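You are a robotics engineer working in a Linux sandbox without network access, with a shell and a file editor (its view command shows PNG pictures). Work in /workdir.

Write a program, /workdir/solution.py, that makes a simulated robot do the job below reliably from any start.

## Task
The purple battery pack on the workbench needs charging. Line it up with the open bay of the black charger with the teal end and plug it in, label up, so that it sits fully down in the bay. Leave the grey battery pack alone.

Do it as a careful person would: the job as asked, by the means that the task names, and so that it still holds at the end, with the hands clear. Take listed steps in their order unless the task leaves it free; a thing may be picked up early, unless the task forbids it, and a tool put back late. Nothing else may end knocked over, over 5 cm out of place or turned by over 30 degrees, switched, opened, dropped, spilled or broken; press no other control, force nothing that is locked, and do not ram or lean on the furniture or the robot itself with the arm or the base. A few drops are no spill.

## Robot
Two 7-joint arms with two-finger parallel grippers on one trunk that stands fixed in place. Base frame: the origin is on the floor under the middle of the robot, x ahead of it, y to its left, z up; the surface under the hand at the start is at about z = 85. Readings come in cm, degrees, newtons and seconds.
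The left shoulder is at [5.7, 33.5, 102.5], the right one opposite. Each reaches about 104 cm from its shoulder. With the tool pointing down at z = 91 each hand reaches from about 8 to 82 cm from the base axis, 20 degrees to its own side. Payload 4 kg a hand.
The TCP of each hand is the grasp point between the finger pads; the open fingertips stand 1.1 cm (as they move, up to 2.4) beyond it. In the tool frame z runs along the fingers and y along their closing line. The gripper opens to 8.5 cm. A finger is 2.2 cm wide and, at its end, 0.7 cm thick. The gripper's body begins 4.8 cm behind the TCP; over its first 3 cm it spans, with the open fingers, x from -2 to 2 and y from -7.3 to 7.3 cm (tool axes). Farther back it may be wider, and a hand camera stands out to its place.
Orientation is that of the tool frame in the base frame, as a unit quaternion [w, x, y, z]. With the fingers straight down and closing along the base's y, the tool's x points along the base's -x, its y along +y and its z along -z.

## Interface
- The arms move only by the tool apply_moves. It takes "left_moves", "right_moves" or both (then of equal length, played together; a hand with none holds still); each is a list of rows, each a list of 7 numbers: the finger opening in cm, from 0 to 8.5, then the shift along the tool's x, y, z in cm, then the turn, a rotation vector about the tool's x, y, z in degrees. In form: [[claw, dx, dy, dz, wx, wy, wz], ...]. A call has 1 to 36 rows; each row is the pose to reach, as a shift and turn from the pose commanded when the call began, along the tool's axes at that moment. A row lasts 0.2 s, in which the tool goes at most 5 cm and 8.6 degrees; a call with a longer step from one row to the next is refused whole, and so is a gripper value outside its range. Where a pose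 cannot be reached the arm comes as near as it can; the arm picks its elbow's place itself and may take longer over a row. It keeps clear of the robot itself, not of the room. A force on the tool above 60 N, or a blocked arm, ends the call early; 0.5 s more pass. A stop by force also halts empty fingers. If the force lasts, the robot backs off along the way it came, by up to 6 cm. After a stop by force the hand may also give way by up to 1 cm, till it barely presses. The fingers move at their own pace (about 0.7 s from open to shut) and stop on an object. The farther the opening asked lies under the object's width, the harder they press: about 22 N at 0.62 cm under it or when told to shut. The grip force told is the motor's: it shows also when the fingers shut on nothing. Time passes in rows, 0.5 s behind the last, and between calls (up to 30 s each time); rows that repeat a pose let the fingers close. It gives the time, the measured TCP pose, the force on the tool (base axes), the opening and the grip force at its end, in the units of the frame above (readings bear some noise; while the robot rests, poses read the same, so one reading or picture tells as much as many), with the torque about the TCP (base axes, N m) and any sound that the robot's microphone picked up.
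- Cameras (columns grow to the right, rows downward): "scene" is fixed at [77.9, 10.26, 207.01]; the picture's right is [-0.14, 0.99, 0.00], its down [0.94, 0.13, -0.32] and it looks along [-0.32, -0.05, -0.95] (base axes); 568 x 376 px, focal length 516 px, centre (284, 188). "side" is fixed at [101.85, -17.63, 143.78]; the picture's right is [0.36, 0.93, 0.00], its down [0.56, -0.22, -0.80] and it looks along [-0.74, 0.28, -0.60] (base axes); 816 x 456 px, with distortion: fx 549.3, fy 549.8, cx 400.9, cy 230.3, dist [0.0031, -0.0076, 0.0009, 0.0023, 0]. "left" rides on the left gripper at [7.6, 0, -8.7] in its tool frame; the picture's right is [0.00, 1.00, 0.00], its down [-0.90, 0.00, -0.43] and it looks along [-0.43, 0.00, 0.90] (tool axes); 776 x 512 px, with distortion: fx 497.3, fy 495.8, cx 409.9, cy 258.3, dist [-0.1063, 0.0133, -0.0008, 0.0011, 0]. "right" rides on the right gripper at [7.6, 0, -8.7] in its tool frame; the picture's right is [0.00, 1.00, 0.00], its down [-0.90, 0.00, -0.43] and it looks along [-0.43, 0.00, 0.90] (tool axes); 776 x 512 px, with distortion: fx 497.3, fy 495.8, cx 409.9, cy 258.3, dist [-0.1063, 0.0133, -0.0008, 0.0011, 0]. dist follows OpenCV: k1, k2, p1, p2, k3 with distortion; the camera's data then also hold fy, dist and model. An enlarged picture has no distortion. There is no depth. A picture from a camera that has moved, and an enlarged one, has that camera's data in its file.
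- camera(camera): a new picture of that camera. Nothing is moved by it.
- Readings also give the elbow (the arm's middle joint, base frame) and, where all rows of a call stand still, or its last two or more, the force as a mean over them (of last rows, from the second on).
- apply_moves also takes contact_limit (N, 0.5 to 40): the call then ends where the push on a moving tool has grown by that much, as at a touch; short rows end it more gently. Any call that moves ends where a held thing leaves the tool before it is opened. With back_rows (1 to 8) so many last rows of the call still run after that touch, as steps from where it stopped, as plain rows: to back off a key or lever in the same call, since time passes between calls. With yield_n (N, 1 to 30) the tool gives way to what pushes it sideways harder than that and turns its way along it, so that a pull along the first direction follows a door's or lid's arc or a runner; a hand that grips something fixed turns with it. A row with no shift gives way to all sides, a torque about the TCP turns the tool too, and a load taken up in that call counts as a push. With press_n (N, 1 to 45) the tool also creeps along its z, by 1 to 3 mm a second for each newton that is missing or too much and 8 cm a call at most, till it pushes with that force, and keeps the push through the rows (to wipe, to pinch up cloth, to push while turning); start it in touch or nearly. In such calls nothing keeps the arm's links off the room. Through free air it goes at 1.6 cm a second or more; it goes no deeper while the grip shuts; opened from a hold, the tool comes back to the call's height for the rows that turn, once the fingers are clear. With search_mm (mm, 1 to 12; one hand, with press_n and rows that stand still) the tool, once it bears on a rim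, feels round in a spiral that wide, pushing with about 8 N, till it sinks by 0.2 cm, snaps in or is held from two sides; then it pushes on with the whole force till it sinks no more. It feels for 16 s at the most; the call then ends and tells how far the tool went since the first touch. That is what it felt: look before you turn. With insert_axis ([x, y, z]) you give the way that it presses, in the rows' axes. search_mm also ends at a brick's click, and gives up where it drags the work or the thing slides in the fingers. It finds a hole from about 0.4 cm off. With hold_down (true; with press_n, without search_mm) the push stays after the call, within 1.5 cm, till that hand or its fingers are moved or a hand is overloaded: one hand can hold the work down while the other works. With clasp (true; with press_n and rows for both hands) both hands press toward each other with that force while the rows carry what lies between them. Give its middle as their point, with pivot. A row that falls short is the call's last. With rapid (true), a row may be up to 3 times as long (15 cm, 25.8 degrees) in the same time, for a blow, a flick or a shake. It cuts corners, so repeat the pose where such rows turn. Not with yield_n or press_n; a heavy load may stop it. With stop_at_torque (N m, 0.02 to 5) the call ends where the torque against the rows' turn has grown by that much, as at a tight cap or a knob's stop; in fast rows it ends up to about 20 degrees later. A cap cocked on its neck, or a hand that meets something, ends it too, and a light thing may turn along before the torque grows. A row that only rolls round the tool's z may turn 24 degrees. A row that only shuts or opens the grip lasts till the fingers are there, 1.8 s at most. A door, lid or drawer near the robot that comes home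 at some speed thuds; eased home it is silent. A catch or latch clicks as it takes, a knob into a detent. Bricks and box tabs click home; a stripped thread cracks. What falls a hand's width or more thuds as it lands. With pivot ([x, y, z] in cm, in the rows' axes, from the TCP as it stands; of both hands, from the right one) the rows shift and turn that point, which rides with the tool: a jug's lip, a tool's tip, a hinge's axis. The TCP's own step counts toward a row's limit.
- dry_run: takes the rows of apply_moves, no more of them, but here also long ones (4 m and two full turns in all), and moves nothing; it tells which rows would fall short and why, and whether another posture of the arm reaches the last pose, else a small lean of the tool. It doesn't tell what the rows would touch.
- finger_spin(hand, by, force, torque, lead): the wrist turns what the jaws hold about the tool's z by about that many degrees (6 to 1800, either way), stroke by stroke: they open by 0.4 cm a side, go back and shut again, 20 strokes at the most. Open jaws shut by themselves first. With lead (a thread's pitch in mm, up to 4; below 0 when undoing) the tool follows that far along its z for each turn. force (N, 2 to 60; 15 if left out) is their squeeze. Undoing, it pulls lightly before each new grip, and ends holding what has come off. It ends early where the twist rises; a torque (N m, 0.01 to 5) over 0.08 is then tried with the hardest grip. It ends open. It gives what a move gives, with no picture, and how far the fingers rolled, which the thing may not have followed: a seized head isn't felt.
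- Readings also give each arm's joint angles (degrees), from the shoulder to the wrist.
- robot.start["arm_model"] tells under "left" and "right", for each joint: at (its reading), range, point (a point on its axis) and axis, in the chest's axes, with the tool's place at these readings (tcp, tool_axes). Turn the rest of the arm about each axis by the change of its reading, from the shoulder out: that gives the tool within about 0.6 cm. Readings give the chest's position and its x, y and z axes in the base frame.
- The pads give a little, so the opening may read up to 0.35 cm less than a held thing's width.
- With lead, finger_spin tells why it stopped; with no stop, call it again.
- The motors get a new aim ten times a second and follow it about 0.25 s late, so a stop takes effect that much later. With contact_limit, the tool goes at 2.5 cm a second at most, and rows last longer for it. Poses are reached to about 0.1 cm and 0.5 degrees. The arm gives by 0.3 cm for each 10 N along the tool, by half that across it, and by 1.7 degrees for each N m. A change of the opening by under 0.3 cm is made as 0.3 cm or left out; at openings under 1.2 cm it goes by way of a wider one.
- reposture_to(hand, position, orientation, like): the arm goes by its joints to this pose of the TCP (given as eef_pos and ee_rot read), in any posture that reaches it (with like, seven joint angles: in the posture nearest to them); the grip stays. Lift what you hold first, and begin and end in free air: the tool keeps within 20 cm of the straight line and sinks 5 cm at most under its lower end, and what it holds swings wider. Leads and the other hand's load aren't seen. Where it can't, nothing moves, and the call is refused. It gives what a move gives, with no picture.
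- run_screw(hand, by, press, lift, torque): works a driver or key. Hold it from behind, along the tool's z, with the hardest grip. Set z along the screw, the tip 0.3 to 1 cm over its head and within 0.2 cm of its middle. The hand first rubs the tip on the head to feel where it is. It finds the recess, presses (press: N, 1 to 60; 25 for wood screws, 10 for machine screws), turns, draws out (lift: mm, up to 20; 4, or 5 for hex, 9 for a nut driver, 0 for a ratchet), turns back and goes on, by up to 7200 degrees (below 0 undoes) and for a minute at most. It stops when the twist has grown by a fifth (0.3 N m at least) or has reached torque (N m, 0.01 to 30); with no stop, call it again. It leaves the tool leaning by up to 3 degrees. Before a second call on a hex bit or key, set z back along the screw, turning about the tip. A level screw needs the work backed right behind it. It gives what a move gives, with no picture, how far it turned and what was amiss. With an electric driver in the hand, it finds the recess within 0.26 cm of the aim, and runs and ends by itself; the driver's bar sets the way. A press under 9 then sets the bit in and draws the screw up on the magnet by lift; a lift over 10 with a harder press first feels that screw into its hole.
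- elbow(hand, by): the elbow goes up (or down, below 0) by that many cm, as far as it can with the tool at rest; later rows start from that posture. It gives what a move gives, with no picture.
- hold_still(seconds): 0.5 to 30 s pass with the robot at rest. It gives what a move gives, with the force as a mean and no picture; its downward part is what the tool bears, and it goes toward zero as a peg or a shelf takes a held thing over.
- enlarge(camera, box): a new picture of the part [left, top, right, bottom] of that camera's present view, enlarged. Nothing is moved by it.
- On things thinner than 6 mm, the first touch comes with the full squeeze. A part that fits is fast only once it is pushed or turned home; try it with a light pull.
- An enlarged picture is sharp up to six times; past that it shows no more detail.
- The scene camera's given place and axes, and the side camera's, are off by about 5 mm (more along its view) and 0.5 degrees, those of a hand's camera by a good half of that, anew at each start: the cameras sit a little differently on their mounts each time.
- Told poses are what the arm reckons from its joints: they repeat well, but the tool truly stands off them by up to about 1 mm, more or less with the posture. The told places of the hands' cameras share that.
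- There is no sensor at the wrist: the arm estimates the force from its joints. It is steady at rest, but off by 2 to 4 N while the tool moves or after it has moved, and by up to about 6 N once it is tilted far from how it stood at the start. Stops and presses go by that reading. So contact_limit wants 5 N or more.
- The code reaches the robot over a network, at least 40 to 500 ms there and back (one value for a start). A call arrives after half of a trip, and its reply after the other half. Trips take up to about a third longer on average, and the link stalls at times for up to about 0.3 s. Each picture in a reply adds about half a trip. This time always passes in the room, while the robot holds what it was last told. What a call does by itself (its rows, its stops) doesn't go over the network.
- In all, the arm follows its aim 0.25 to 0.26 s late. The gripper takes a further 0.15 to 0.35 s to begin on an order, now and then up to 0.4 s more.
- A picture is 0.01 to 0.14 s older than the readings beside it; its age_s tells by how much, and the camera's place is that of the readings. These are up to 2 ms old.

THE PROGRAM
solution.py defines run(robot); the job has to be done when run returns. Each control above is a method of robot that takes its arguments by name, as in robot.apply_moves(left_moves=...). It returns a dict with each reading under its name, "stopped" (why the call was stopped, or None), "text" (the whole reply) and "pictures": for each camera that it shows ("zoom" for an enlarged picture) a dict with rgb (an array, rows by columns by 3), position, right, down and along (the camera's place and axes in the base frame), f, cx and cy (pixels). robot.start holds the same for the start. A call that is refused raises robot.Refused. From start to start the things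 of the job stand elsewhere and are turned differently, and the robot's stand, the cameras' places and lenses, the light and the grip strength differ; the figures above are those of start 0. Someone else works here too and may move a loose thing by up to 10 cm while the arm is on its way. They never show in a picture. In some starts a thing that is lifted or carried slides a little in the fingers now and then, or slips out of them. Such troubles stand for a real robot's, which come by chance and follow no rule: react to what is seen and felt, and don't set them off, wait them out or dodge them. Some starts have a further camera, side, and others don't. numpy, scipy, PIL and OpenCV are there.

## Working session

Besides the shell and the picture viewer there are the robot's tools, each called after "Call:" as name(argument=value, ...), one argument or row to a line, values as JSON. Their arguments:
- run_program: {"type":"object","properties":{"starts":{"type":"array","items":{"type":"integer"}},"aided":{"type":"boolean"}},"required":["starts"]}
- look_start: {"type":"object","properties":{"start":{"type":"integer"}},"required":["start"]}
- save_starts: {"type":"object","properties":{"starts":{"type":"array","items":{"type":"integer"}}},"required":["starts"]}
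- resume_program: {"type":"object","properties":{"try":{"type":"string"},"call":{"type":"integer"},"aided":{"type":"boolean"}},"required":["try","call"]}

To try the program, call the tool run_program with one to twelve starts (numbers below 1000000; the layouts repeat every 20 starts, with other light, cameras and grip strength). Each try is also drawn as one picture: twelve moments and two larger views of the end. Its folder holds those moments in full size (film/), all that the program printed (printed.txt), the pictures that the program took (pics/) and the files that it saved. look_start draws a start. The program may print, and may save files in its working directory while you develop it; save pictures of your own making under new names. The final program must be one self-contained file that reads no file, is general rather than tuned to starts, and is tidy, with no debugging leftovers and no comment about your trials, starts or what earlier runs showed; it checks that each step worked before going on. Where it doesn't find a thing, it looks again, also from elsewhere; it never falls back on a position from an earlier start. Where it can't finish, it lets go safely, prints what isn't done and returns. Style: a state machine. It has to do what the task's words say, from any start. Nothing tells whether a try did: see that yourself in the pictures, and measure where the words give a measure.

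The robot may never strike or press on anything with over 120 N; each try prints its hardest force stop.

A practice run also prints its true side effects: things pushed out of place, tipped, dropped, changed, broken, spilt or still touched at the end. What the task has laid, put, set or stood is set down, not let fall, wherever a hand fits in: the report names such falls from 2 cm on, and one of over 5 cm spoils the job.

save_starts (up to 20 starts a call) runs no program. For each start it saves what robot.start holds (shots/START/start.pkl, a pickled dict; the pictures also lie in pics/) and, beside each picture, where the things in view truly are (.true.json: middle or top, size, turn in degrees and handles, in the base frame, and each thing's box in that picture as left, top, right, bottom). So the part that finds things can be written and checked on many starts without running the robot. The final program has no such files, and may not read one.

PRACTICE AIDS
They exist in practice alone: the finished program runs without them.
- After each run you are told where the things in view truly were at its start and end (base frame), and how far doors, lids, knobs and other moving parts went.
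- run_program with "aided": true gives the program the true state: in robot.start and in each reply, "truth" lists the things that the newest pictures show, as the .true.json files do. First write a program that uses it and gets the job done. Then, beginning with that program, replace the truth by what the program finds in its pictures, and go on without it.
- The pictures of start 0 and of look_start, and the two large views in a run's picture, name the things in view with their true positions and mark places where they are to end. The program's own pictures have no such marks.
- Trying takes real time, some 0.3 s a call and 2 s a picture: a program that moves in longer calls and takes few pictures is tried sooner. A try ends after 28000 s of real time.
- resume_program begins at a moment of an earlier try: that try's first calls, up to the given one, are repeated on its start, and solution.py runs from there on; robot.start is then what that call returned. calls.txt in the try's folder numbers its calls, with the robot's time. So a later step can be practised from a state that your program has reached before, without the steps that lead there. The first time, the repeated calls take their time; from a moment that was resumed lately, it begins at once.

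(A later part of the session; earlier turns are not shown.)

```bash
cd /workdir; ls -R runs/002_start0 | head -100; cat runs/002_start0/calls.txt; cat runs/002_start0/printed.txt | cut -c1-700
```

```text
runs/002_start0:
calls.txt
film
film.png
log.pkl
pics
printed.txt
solution.py

runs/002_start0/film:
00_0s.png
01_8s.png
02_14s.png
03_14s.png
04_21s.png
05_26s.png
06_31s.png
07_38s.png
08_44s.png
09_44s.png
10_50s.png
11_52s.png

runs/002_start0/pics:
000_left.json
000_left.png
000_right.json
000_right.png
000_scene.json
000_scene.png
000_side.json
000_side.png
002_right.json
002_right.png
004_right.json
004_right.png
007_right.json
007_right.png
009_right.json
009_right.png
012_right.json
012_right.png
016_right.json
016_right.png
019_right.json
019_right.png
021_right.json
021_right.png
022_side.json
022_side.png
025_right.json
025_right.png
027_right.json
027_right.png
030_right.json
030_right.png
031_side.json
031_side.png
033_right.json
033_right.png
036_right.json
036_right.png
038_right.json
038_right.png
041_right.json
041_right.png
042_side.json
042_side.png
044_right.json
044_right.png
047_right.json
047_right.png
048_side.json
048_side.png
1 2.4 s apply_moves
2 2.7 s camera
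3 4.5 s apply_moves
4 4.8 s camera
5 8.4 s apply_moves
6 8.8 s camera
7 12.4 s apply_moves
8 12.8 s camera
9 14.3 s apply_moves
10 14.7 s camera
11 15.1 s dry_run
12 15.4 s dry_run
13 18.7 s apply_moves
14 19.0 s camera
15 20.6 s apply_moves
16 20.9 s camera
17 23.0 s apply_moves
18 23.4 s camera
19 23.9 s camera
20 25.6 s apply_moves
21 25.9 s camera
22 29.3 s apply_moves
23 29.6 s camera
24 31.2 s apply_moves
25 31.5 s camera
26 32.1 s camera
27 35.5 s apply_moves
28 35.8 s camera
29 38.4 s apply_moves
30 38.7 s camera
31 41.3 s apply_moves
32 41.7 s camera
33 44.3 s apply_moves
34 44.7 s camera
35 45.2 s camera
36 48.2 s apply_moves
37 48.5 s camera
38 50.5 s apply_moves
39 50.8 s camera
40 51.4 s camera
<class 'list'>
--- {} [] None
clock: 2.4
right_eef_pos: [50.0, 1.98, 103.98]
right_ee_rot: [0.0, -0.001, 1.0, 0.0]
right_ft_force: [-0.1, -1.5, 0.0]
right_torque: [0.04, -0.14, 0.13]
right_opening: 8.52
right_finger_force: 0.1
right_joint angles: [24.6, 39.4, -31.3, 55.9, 19.3, 89.1, 130.0]
right_elbow: [30.3, -22.6, 135.22]
right joints allow a turn about the tool's z of: [340.0, -50.0]
dict_keys(['stopped', 'text', 'taken', 'truth', 'pictures']) taken
--- {} [] None
clock: 4.5
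right_eef_pos: [54.01, 1.98, 95.96]
right_ee_rot: [0.0, -0.001, 1.0, 0.001]
right_ft_force: [-0.8, -1.4, -0.8]
right_torque: [0.33, -0.19, 0.09]
right_opening: 8.52
right_finger_force: 0.0
right_joint angles: [23.1, 46.1, -30.1, 58.2, 21.5, 80.5, 131.5]
right_elbow: [34.02, -21.81, 131.9]
right joints allow a turn about the tool's z of: [340.0, -50.0]
--- {} [] None
clock: 8.4
right_eef_pos: [49.97, 2.01, 100.0]
right_ee_rot: [0.0, 0.71, 0.705, -0.002]
right_ft_force: [1.4, -0.5, -0.5]
right_torque: [0.11, 0.12, 0.06]
right_opening: 8.52
right_finger_force: 0.0
right_joint angles: [33.0, 37.6, -11.1, 62.1, 6.9, 81.1, 46.6]
right_elbow: [27.8, -19.49, 135.9]
right joints allow a turn about the tool's z of: [250.0, -150.0]
--- {} [] None
clock: 12.4
right_eef_pos: [48.0, 1.99, 100.02]
right_ee_rot: [-0.002, 1.0, -0.003, 0.002]
right_ft_force: [1.9, -0.5, 0.4]
right_torque: [-0.07, 0.33, 0.07]
right_opening: 8.52
right_finger_force: 0.1
right_joint angles: [44.1, 34.2, 8.4, 67.5, -4.9, 78.4, -36.4]
right_elbow: [23.41, -16.9, 137.19]
right joints allow a turn about the tool's z of: [160.0, -240.0]
--- {} [] None
clock: 14.3
right_eef_pos: [51.03, 1.99, 94.92]
right_ee_rot: [0.003, 1.0, -0.001, -0.003]
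right_ft_force: [-0.4, -0.2, 1.2]
right_torque: [0.0, -0.14, -0.04]
right_opening: 8.52
right_finger_force: 0.0
right_joint angles: [42.7, 40.1, 9.8, 66.5, -6.4, 74.4, -33.5]
right_elbow: [26.29, -15.01, 134.6]
right joints allow a turn about the tool's z of: [160.0, -240.0]
psi -266.0
{'stopped': None, 'text': 'every row is in reach', 'every row is in reach': '', 'truth': [{'name': 'purple battery pack', 'centre': [63.6, -0.2, 87.7], 'size': [6.6, 9.3, 5.4], 'yaw': 4.0, 'tilt': 0, 'foot_top_z': [85.0, 90.4]}, {'name': 'charger bay', 'top': [48.0, 2.0, 88.0], 'size': [7.2, 9.9], 'yaw': 90.0}, {'name': 'battery charger', 'centre': [50.0, 2.0, 87.7], 'size': [11.0, 15.0, 5.5], 'yaw': 90.0, 'tilt': 0, 'foot_top_z': [85.0, 90.5]}, {'name': 'battery charger cord', 'centre': [38.2, 8.3, 87.4], 'corners': [[36.1, 10.8, 93.4], [42.4, 2.0, 86.2], [42.4, 2.0, 86.2], [37.2, 11.8, 87.1]], 'top_z': 94.0}, {'name': 'beeswax block', 'centre': [58.0, -10.0, 86.1], 'size': [7.0, 4.5, 2.2],
{'stopped': None, 'text': 'right hand would fall short: row 1, 2 (row 1: joint 4 at its end (1 is at the shoulder); short by 24.7 cm and 0.0 degrees; another posture of the arm reaches the last pose)', 'right hand would fall short': 'row 1, 2 (row 1: joint 4 at its end (1 is at the shoulder); short by 24.7 cm and 0.0 degrees; another posture of the arm reaches the last pose)', 'truth': [{'name': 'purple battery pack', 'centre': [63.6, -0.2, 87.7], 'size': [6.6, 9.3, 5.4], 'yaw': 4.0, 'tilt': 0, 'foot_top_z': [85.0, 90.4]}, {'name': 'charger bay', 'top': [48.0, 2.0, 88.0], 'size': [7.2, 9.9], 'yaw': 90.0}, {'name': 'battery charger', 'centre': [50.0, 2.0, 87.7], 'size': [11.0, 15.0, 5.5], 'ya
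--- {} [] None
clock: 18.7
right_eef_pos: [63.61, -0.16, 95.13]
right_ee_rot: [-0.001, 0.733, -0.681, 0.002]
right_ft_force: [-2.0, -1.1, 0.8]
right_torque: [-0.04, -0.33, 0.19]
right_opening: 8.52
right_finger_force: 0.1
right_joint angles: [36.7, 56.4, 26.5, 34.9, -21.6, 91.4, -107.7]
right_elbow: [34.61, -12.4, 125.51]
right joints allow a turn about the tool's z of: [70.0, -300.0]
--- {} [] None
clock: 20.6
right_eef_pos: [63.59, -0.16, 89.92]
right_ee_rot: [-0.001, 0.731, -0.683, -0.001]
right_ft_force: [0.1, -2.0, 1.6]
right_torque: [0.27, -0.01, 0.06]
right_opening: 8.52
right_finger_force: 0.0
right_joint angles: [37.6, 57.6, 25.9, 42.5, -21.9, 83.3, -106.5]
right_elbow: [34.6, -11.7, 124.81]
right joints allow a turn about the tool's z of: [70.0, -300.0]
--- {} [] None
clock: 23.0
right_eef_pos: [63.61, -0.16, 89.95]
right_ee_rot: [-0.001, 0.731, -0.683, -0.001]
right_ft_force: [-0.5, -2.4, 4.0]
right_mean force: [-0.12, -2.2, 2.8]
right_torque: [0.4, -0.02, 0.07]
right_opening: 6.6
right_finger_force: 21.7
right_joint angles: [37.7, 57.5, 25.9, 42.6, -21.9, 83.1, -106.5]
right_elbow: [34.6, -11.71, 124.91]
right joints allow a turn about the tool's z of: [70.0, -300.0]
--- {} [] None
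clock: 25.6
right_eef_pos: [63.58, -0.22, 96.46]
right_ee_rot: [-0.001, 0.731, -0.683, -0.001]
right_ft_force: [0.7, -2.5, -3.0]
right_torque: [0.38, -0.19, 0.09]
right_opening: 6.6
right_finger_force: 21.8
right_joint angles: [36.0, 56.2, 25.9, 32.7, -21.5, 93.6, -108.5]
right_elbow: [34.8, -12.82, 125.59]
right joints allow a turn about the tool's z of: [70.0, -300.0]
--- {} [] None
clock: 29.3
right_eef_pos: [48.02, 1.96, 96.51]
right_ee_rot: [0.002, 1.0, 0.0, 0.002]
right_ft_force: [0.7, 0.3, -3.9]
right_torque: [0.1, 0.09, -0.02]
right_opening: 6.6
right_finger_force: 21.7
right_joint angles: [45.3, 35.7, 10.2, 71.5, -5.9, 73.2, -35.3]
right_elbow: [23.72, -15.92, 136.6]
right joints allow a turn about the tool's z of: [170.0, -250.0]
--- {} [] None
clock: 31.2
right_eef_pos: [48.0, 2.01, 96.46]
right_ee_rot: [-0.001, 1.0, 0.0, -0.002]
right_ft_force: [-0.4, -1.1, -3.6]
right_torque: [0.14, -0.07, -0.14]
right_opening: 6.6
right_finger_force: 22.0
right_joint angles: [45.0, 35.9, 10.0, 71.4, -6.3, 73.4, -35.1]
right_elbow: [23.9, -15.88, 136.49]
right joints allow a turn about the tool's z of: [170.0, -250.0]
--- {'contact_limit': 8} [] stopped in row 12 (right hand): the force on the tool changed by as much as was asked; the commanded pose now lies on the row's line, as far along as the tool got
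clock: 35.5
right_eef_pos: [47.99, 2.01, 93.04]
right_ee_rot: [0.0, 1.0, 0.0, -0.002]
right_ft_force: [-0.4, 0.7, -1.5]
right_torque: [-0.02, -0.21, 0.12]
right_opening: 6.6
right_finger_force: 21.4
right_joint angles: [44.9, 37.5, 9.6, 74.9, -6.5, 68.3, -34.9]
right_elbow: [24.61, -15.21, 135.8]
right joints allow a turn about the tool's z of: [170.0, -250.0]
stopped in row 12 (right hand): the force on the tool changed by as much as was asked; the commanded pose now lies on the row's line, as far along as the tool got
{'name': 'purple battery pack', 'centre': [47.9, 2.0, 90.8], 'size': [6.6, 9.3, 5.4], 'yaw': 90.0, 'tilt': 0, 'foot_top_z': [88.1, 93.5]}
--- {'press_n': 10} [] None
clock: 38.4
right_eef_pos: [48.01, 2.03, 93.03]
right_ee_rot: [0.0, 1.0, -0.001, -0.002]
right_ft_force: [-1.4, 0.0, 4.8]
right_mean force: [-1.85, -0.35, 5.41]
right_torque: [-0.1, -0.23, 0.03]
right_opening: 6.6
right_finger_force: 21.5
right_joint angles: [44.9, 37.6, 9.6, 74.8, -6.5, 68.3, -34.9]
right_elbow: [24.61, -15.21, 135.8]
right joints allow a turn about the tool's z of: [170.0, -250.0]
{'name': 'purple battery pack', 'centre': [48.0, 2.0, 90.8], 'size': [6.6, 9.3, 5.4], 'yaw': 90.0, 'tilt': 0, 'foot_top_z': [88.1, 93.5]}
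--- {'press_n': 20} [] None
clock: 41.3
right_eef_pos: [48.02, 2.05, 93.02]
right_ee_rot: [-0.001, 1.0, 0.0, 0.002]
right_ft_force: [-3.0, -2.1, 16.1]
right_mean force: [-3.7, -2.23, 15.02]
right_torque: [-0.2, -0.13, 0.11]
right_opening: 6.6
right_finger_force: 21.9
right_joint angles: [45.1, 37.4, 9.7, 75.2, -6.3, 67.7, -35.0]
right_elbow: [24.51, -15.22, 135.79]
right joints allow a turn about the tool's z of: [170.0, -250.0]
{'name': 'purple battery pack', 'centre': [48.0, 2.0, 90.8], 'size': [6.6, 9.3, 5.4], 'yaw': 90.0, 'tilt': 0, 'foot_top_z': [88.1, 93.5]}
--- {'press_n': 30} [] None
clock: 44.3
right_eef_pos: [48.21, 2.17, 92.07]
right_ee_rot: [-0.002, 1.0, 0.0, 0.005]
right_ft_force: [-2.0, -3.4, 25.3]
right_mean force: [-2.97, -3.55, 20.92]
right_torque: [-0.12, -0.04, 0.24]
right_opening: 6.6
right_finger_force: 21.5
right_joint angles: [45.1, 38.0, 9.6, 76.0, -6.3, 66.0, -35.0]
right_elbow: [24.69, -15.0, 135.58]
right joints allow a turn about the tool's z of: [170.0, -250.0]
{'name': 'purple battery pack', 'centre': [48.1, 2.2, 90.8], 'size': [6.6, 9.3, 5.4], 'yaw': 90.0, 'tilt': 0, 'foot_top_z': [88.1, 93.5]}
--- {} [] None
clock: 48.2
right_eef_pos: [48.22, 2.18, 92.08]
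right_ee_rot: [-0.002, 1.0, 0.0, 0.004]
right_ft_force: [-0.9, -0.3, 2.3]
right_mean force: [-0.89, -0.2, 1.88]
right_torque: [0.07, -0.2, 0.11]
right_opening: 8.52
right_finger_force: 0.1
right_joint angles: [45.1, 37.9, 9.6, 76.0, -6.2, 66.0, -35.1]
right_elbow: [24.69, -15.0, 135.58]
right joints allow a turn about the tool's z of: [170.0, -250.0]
--- {} [] None
clock: 50.5
right_eef_pos: [47.81, 1.87, 100.27]
right_ee_rot: [0.004, 1.0, 0.0, -0.004]
right_ft_force: [-0.4, -1.8, 2.2]
right_torque: [0.37, -0.12, 0.08]
right_opening: 8.52
right_finger_force: 0.0
right_joint angles: [44.8, 34.5, 9.7, 66.5, -5.5, 79.9, -35.8]
right_elbow: [23.4, -16.49, 137.08]
right joints allow a turn about the tool's z of: [160.0, -240.0]
{'name': 'purple battery pack', 'centre': [48.1, 2.2, 90.8], 'size': [6.6, 9.3, 5.4], 'yaw': 90.0, 'tilt': 0, 'foot_top_z': [88.1, 93.5]}
```

View /workdir/runs/002_start0/film.png

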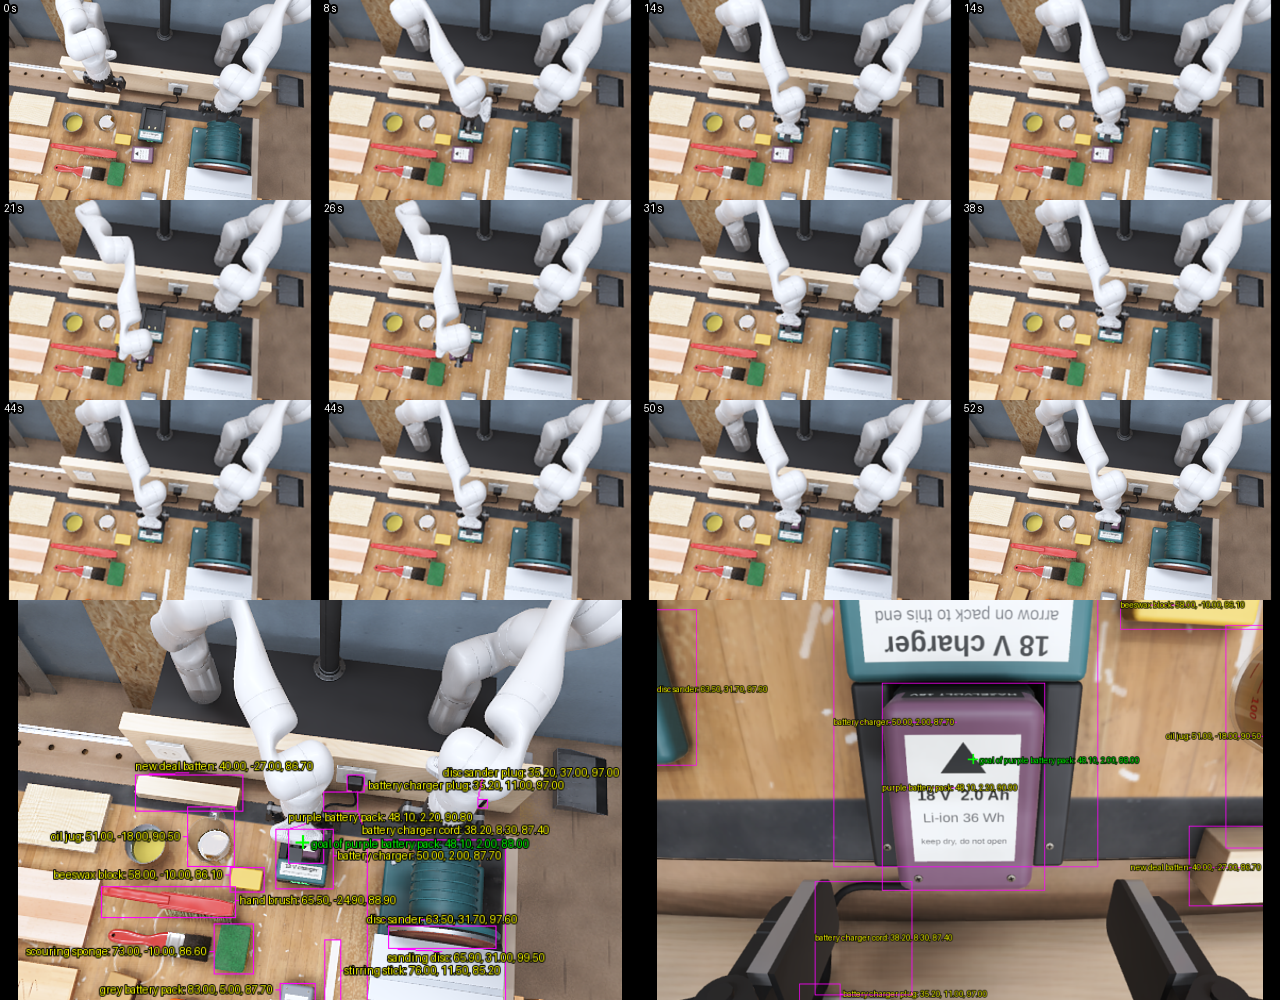

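```bash
cd /workdir; cat > dev/mont.py <<'E'
import sys
from PIL import Image, ImageDraw
out=sys.argv[1]; cols=int(sys.argv[2]); w=int(sys.argv[3]); fs=sys.argv[4:]
h=w*512//776
W=Image.new('RGB',(w*cols,h*((len(fs)+cols-1)//cols)))
for j,f in enumerate(fs):
    im=Image.open(f).convert('RGB'); im.thumbnail((w,h)) if im.width>w else None
    ImageDraw.Draw(im).text((3,3),'/'.join(f.split('/')[-3:]),fill=(255,255,0))
    W.paste(im,((j%cols)*w,(j//cols)*h))
W.save(out)
E
P=runs/002_start0/pics; python3 dev/mont.py /tmp/a.png 2 776 $P/00[2479]_right.png $P/012_right.png $P/016_right.png; python3 dev/mont.py /tmp/b.png 2 776 $P/019_right.png $P/021_right.png $P/022_side.png $P/030_right.png $P/033_right.png $P/031_side.png $P/042_side.png $P/048_side.png
```

```text
(no output)
```

View /tmp/a.png

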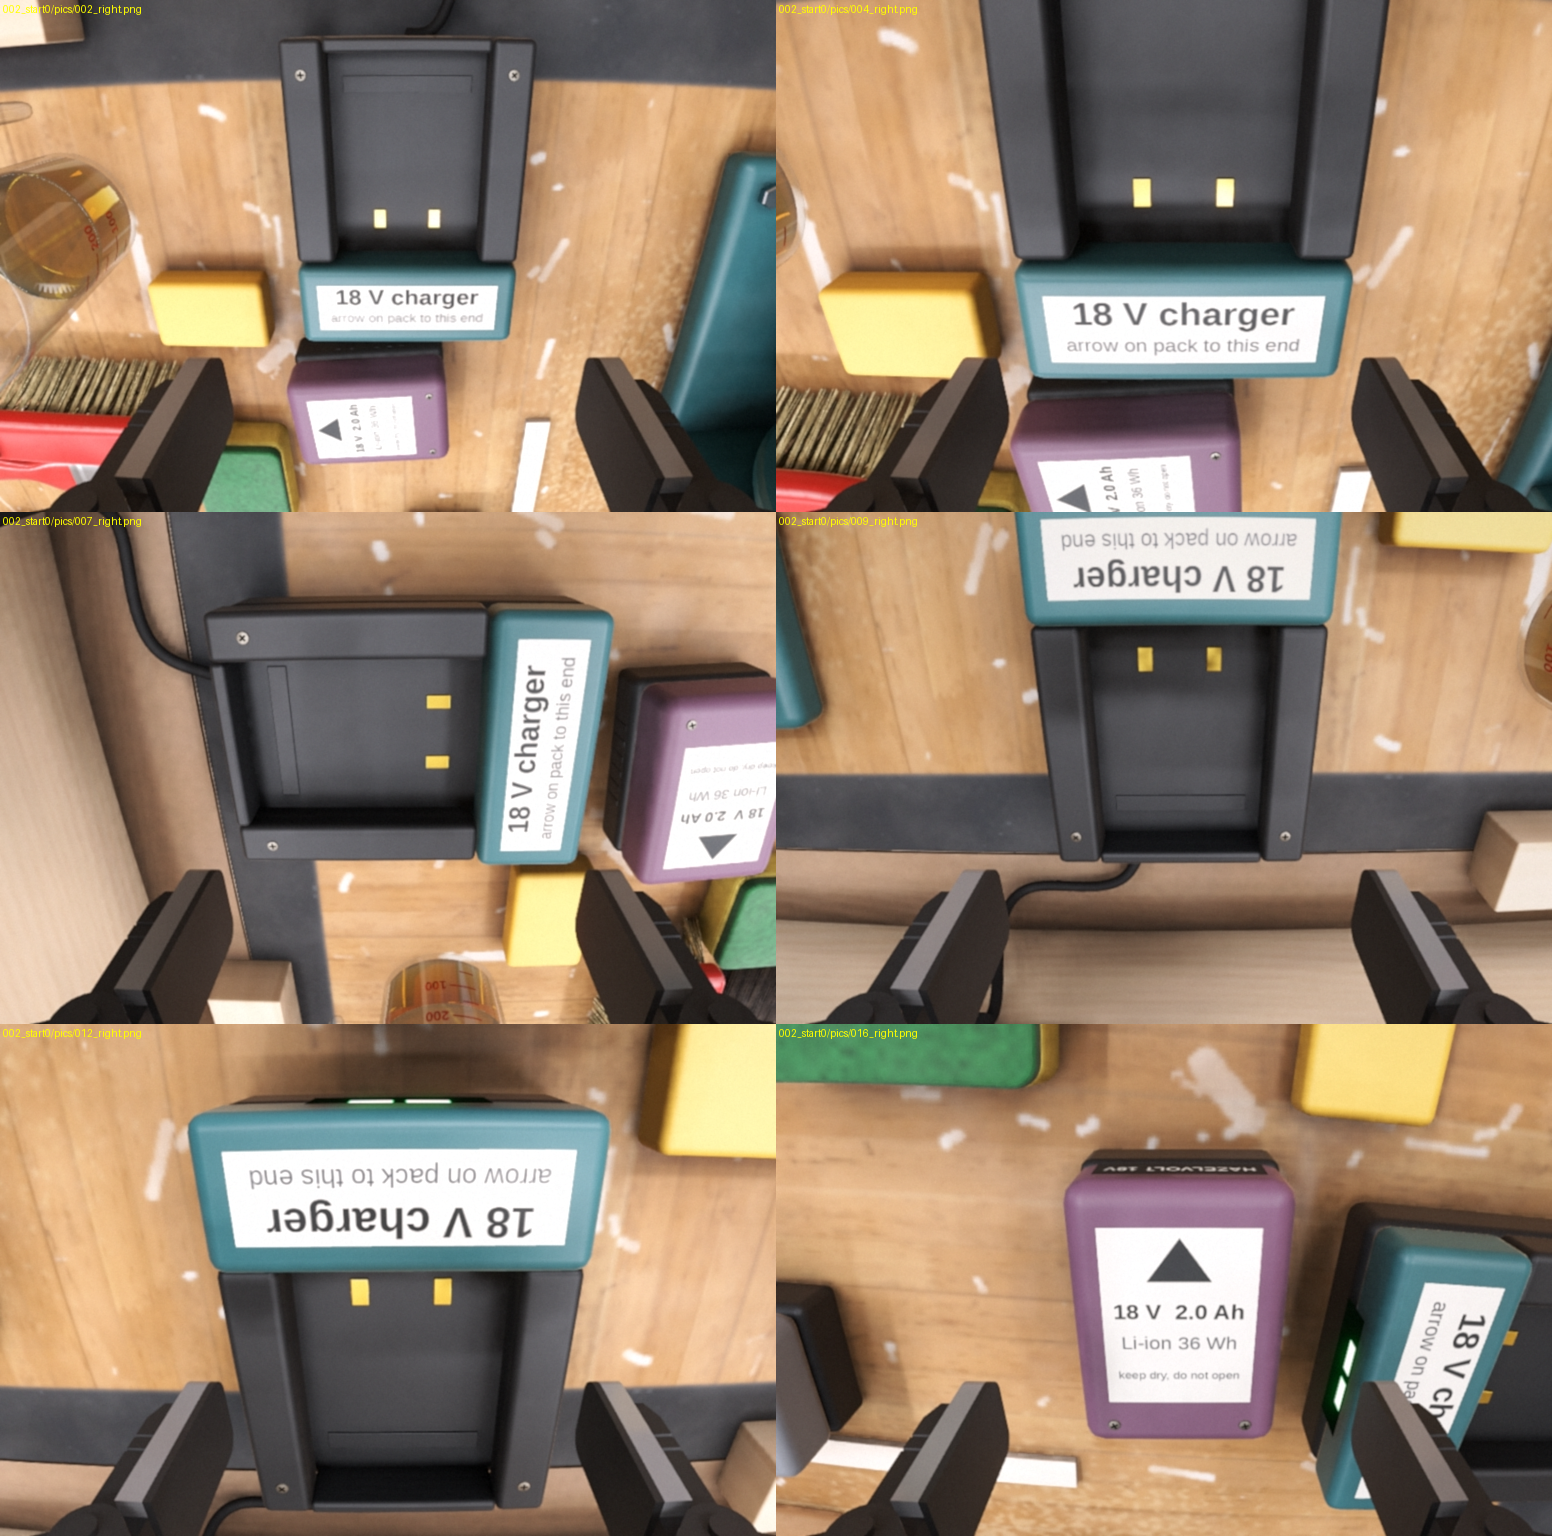

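View /tmp/b.png

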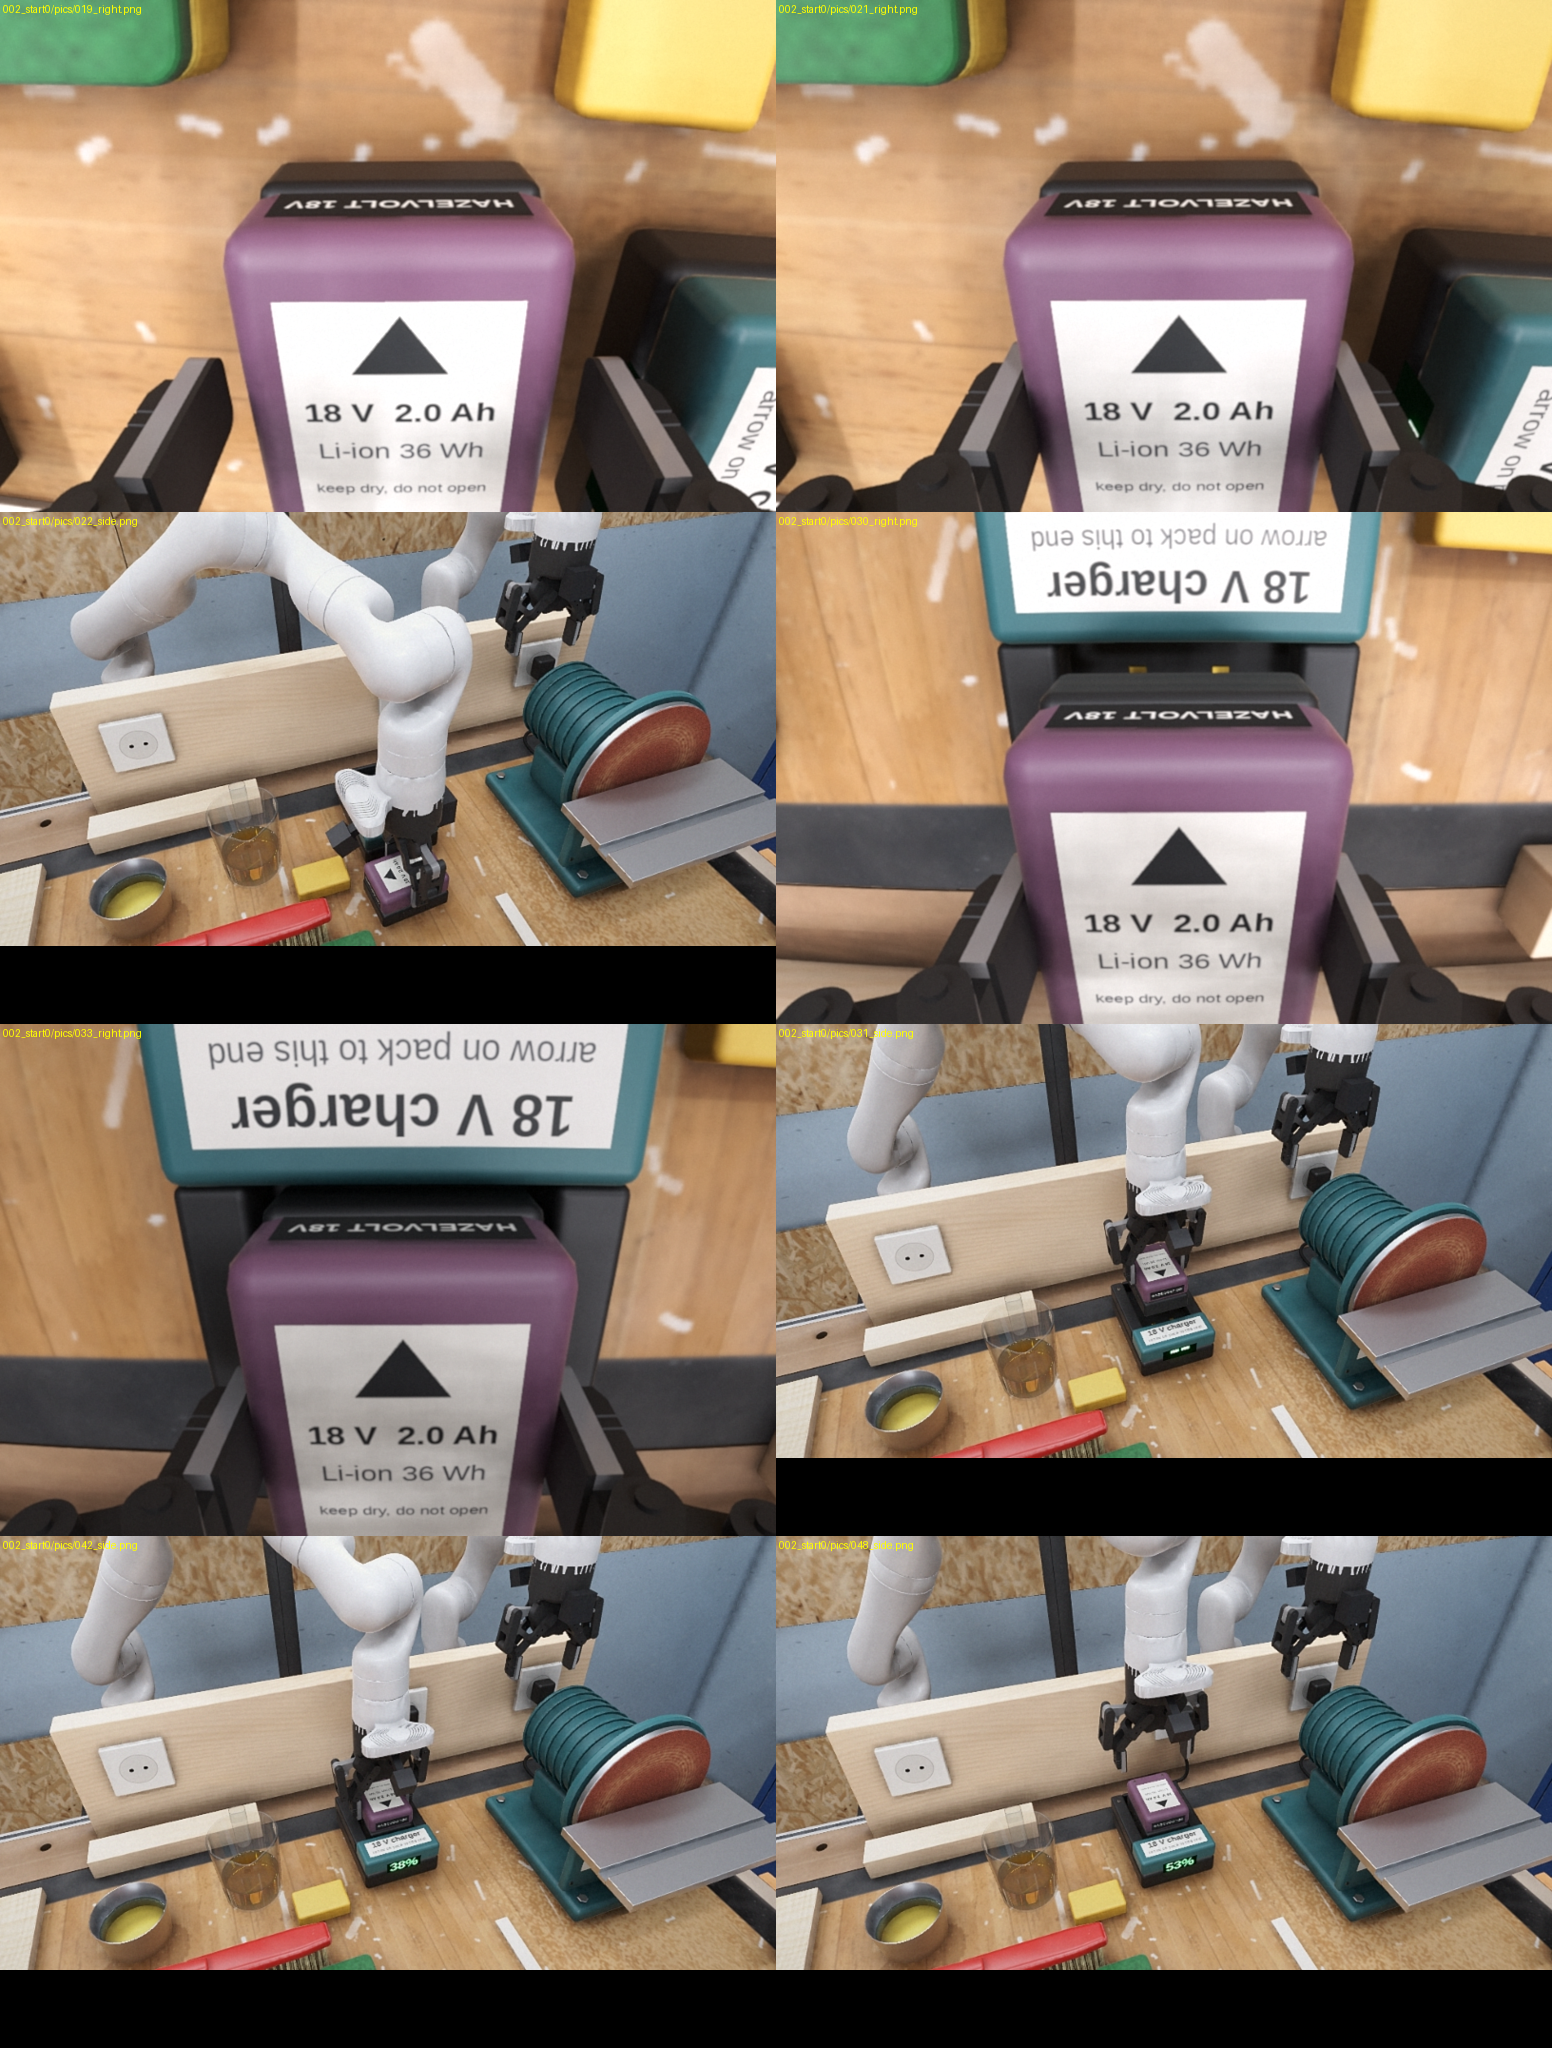

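```bash
cd /workdir; cat > /tmp/m.py <<'E'
import pickle, numpy as np, cv2, json
log=pickle.load(open('runs/002_start0/log.pkl','rb'))
def proj(p,P):
    R=np.array([p['right'],p['down'],p['along']]); c=(P-p['position'])@R.T
    x=c[...,0]/c[...,2];y=c[...,1]/c[...,2]
    k1,k2,p1,p2,k3=p.get('dist',np.zeros(5)); r2=x*x+y*y; k=1+k1*r2+k2*r2**2+k3*r2**3
    xd=x*k+2*p1*x*y+p2*(r2+2*x*x); yd=y*k+p1*(r2+2*y*y)+2*p2*x*y
    return np.stack([xd*p['f']+p['cx'],yd*p.get('fy',p['f'])+p['cy']],-1)
def rect(p,c,yaw,z,half=9,s=.025):
    u=np.arange(-half,half,s); U,V=np.meshgrid(u,u)
    a=np.radians(yaw)
    P=np.stack([c[0]+U*np.cos(a)+V*np.sin(a),c[1]+U*np.sin(a)-V*np.cos(a),0*U+z],-1)
    m=proj(p,P).astype(np.float32)
    im=cv2.remap(p['rgb'],m[...,0],m[...,1],cv2.INTER_LINEAR)
    for k in range(-half,half):
        i=int((k+half)/s); col=(255,0,0) if k==0 else (0,255,0)
        im[i,::4]=col; im[::4,i]=col
    return im
L={t:p for t,p,_,_ in log}
a=rect(L['c2']['right'],(50,2),0,90.5); b=rect(L['p0']['right'],(63.6,-.2),-86,90.4)
cv2.imwrite('/tmp/a.png',np.hstack([a,b])[...,::-1])
# colour statistics
for i in range(20):
    s=pickle.load(open(f'shots/{i}/start.pkl','rb'))
    th={t['name']:t for t in json.load(open(f'shots/{i}/pics/000_scene.true.json'))['things']}
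    t=th['purple battery pack']; c=np.array(t['centre']); a=np.radians(t['yaw']-90)
    P=np.array([c[0]-3.7*np.cos(a),c[1]-3.7*np.sin(a),90.4])
    out=[]
    for n in ('scene','side'):
        p=s['pictures'][n]; im=p['rgb'].astype(float); g=cv2.GaussianBlur(im,(0,0),1)
        r_,g_,b_=g.transpose(2,0,1)
        u,v=proj(p,P).astype(int); w=g[max(v-30,0):v+30,max(u-30,0):u+30].reshape(-1,3)
        sc=(np.minimum(w[:,0],w[:,2])+8)/(w[:,1]+8); m=w[sc>1.15]
        u,v=proj(p,np.array(th['battery charger']['centre'])+[5,0,2.8]).astype(int); w=g[max(v-30,0):v+30,max(u-30,0):u+30].reshape(-1,3)
        sc=(np.minimum(w[:,1],w[:,2])+8)/(w[:,0]+8); m2=w[sc>1.3]
        out+=[np.median(m,0).round(),len(m),np.median(m2,0).round(),len(m2)]
    print(i,*out)
E
python3 /tmp/m.py
```

```text
0 [158. 129. 154.] 357 [ 89. 135. 132.] 177 [144. 112. 138.] 706 [ 77. 113. 119.] 884
1 [147. 118. 140.] 297 [ 92. 132. 133.] 440 [139. 110. 131.] 339 [ 83. 127. 125.] 451
2 [147. 113. 135.] 294 [ 88. 123. 126.] 259 [95. 68. 81.] 83 [53. 82. 81.] 438
3 [127. 102. 126.] 396 [ 80. 116. 122.] 385 [119.  89. 111.] 324 [ 62. 102. 104.] 627
4 [134. 109. 140.] 556 [ 87. 133. 143.] 600 [120.  94. 117.] 328 [ 63. 100. 104.] 592
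5 [172. 141. 168.] 421 [ 98. 136. 143.] 282 [111.  88. 111.] 191 [ 84. 127. 136.] 326
6 [114.  92. 116.] 721 [ 72. 111. 119.] 724 [109.  86. 107.] 896 [ 61.  98. 102.] 811
7 [133. 107. 134.] 473 [ 71. 110. 115.] 487 [117.  93. 115.] 606 [59. 93. 97.] 631
8 [130. 106. 132.] 394 [ 77. 118. 125.] 566 [116.  94. 120.] 376 [52. 89. 95.] 865
9 [139. 112. 133.] 342 [ 82. 121. 124.] 442 [120.  93. 120.] 665 [48. 89. 96.] 945
10 [133. 104. 125.] 453 [ 78. 114. 118.] 488 [123.  87. 102.] 115 [55. 87. 84.] 166
11 [137. 112. 136.] 360 [ 77. 119. 123.] 501 [121.  92. 116.] 1476 [ 61. 105. 113.] 746
12 [131. 101. 121.] 271 [ 78. 114. 116.] 408 [107.  83. 106.] 389 [59. 97. 98.] 338
13 [139. 110. 128.] 128 [ 80. 117. 117.] 485 [118.  95. 117.] 659 [ 61. 100. 105.] 791
14 [119.  99. 120.] 293 [ 70. 109. 113.] 371 [106.  79.  97.] 616 [46. 78. 79.] 561
15 [134. 109. 134.] 445 [ 89. 128. 134.] 487 [125.  94. 115.] 656 [ 67. 106. 107.] 606
16 [149. 121. 149.] 710 [113. 161. 175.] 577 [125.  96. 114.] 357 [ 95. 129. 135.] 259
17 [126.  97. 115.] 395 [ 73. 104. 107.] 474 [120. 100. 121.] 462 [ 66. 105. 112.] 920
18 [138. 114. 140.] 475 [ 85. 127. 135.] 509 [128. 100. 126.] 503 [ 65. 104. 109.] 640
19 [143. 113. 133.] 466 [ 90. 125. 130.] 433 [132.  96. 113.] 148 [ 77. 111. 113.] 478
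```

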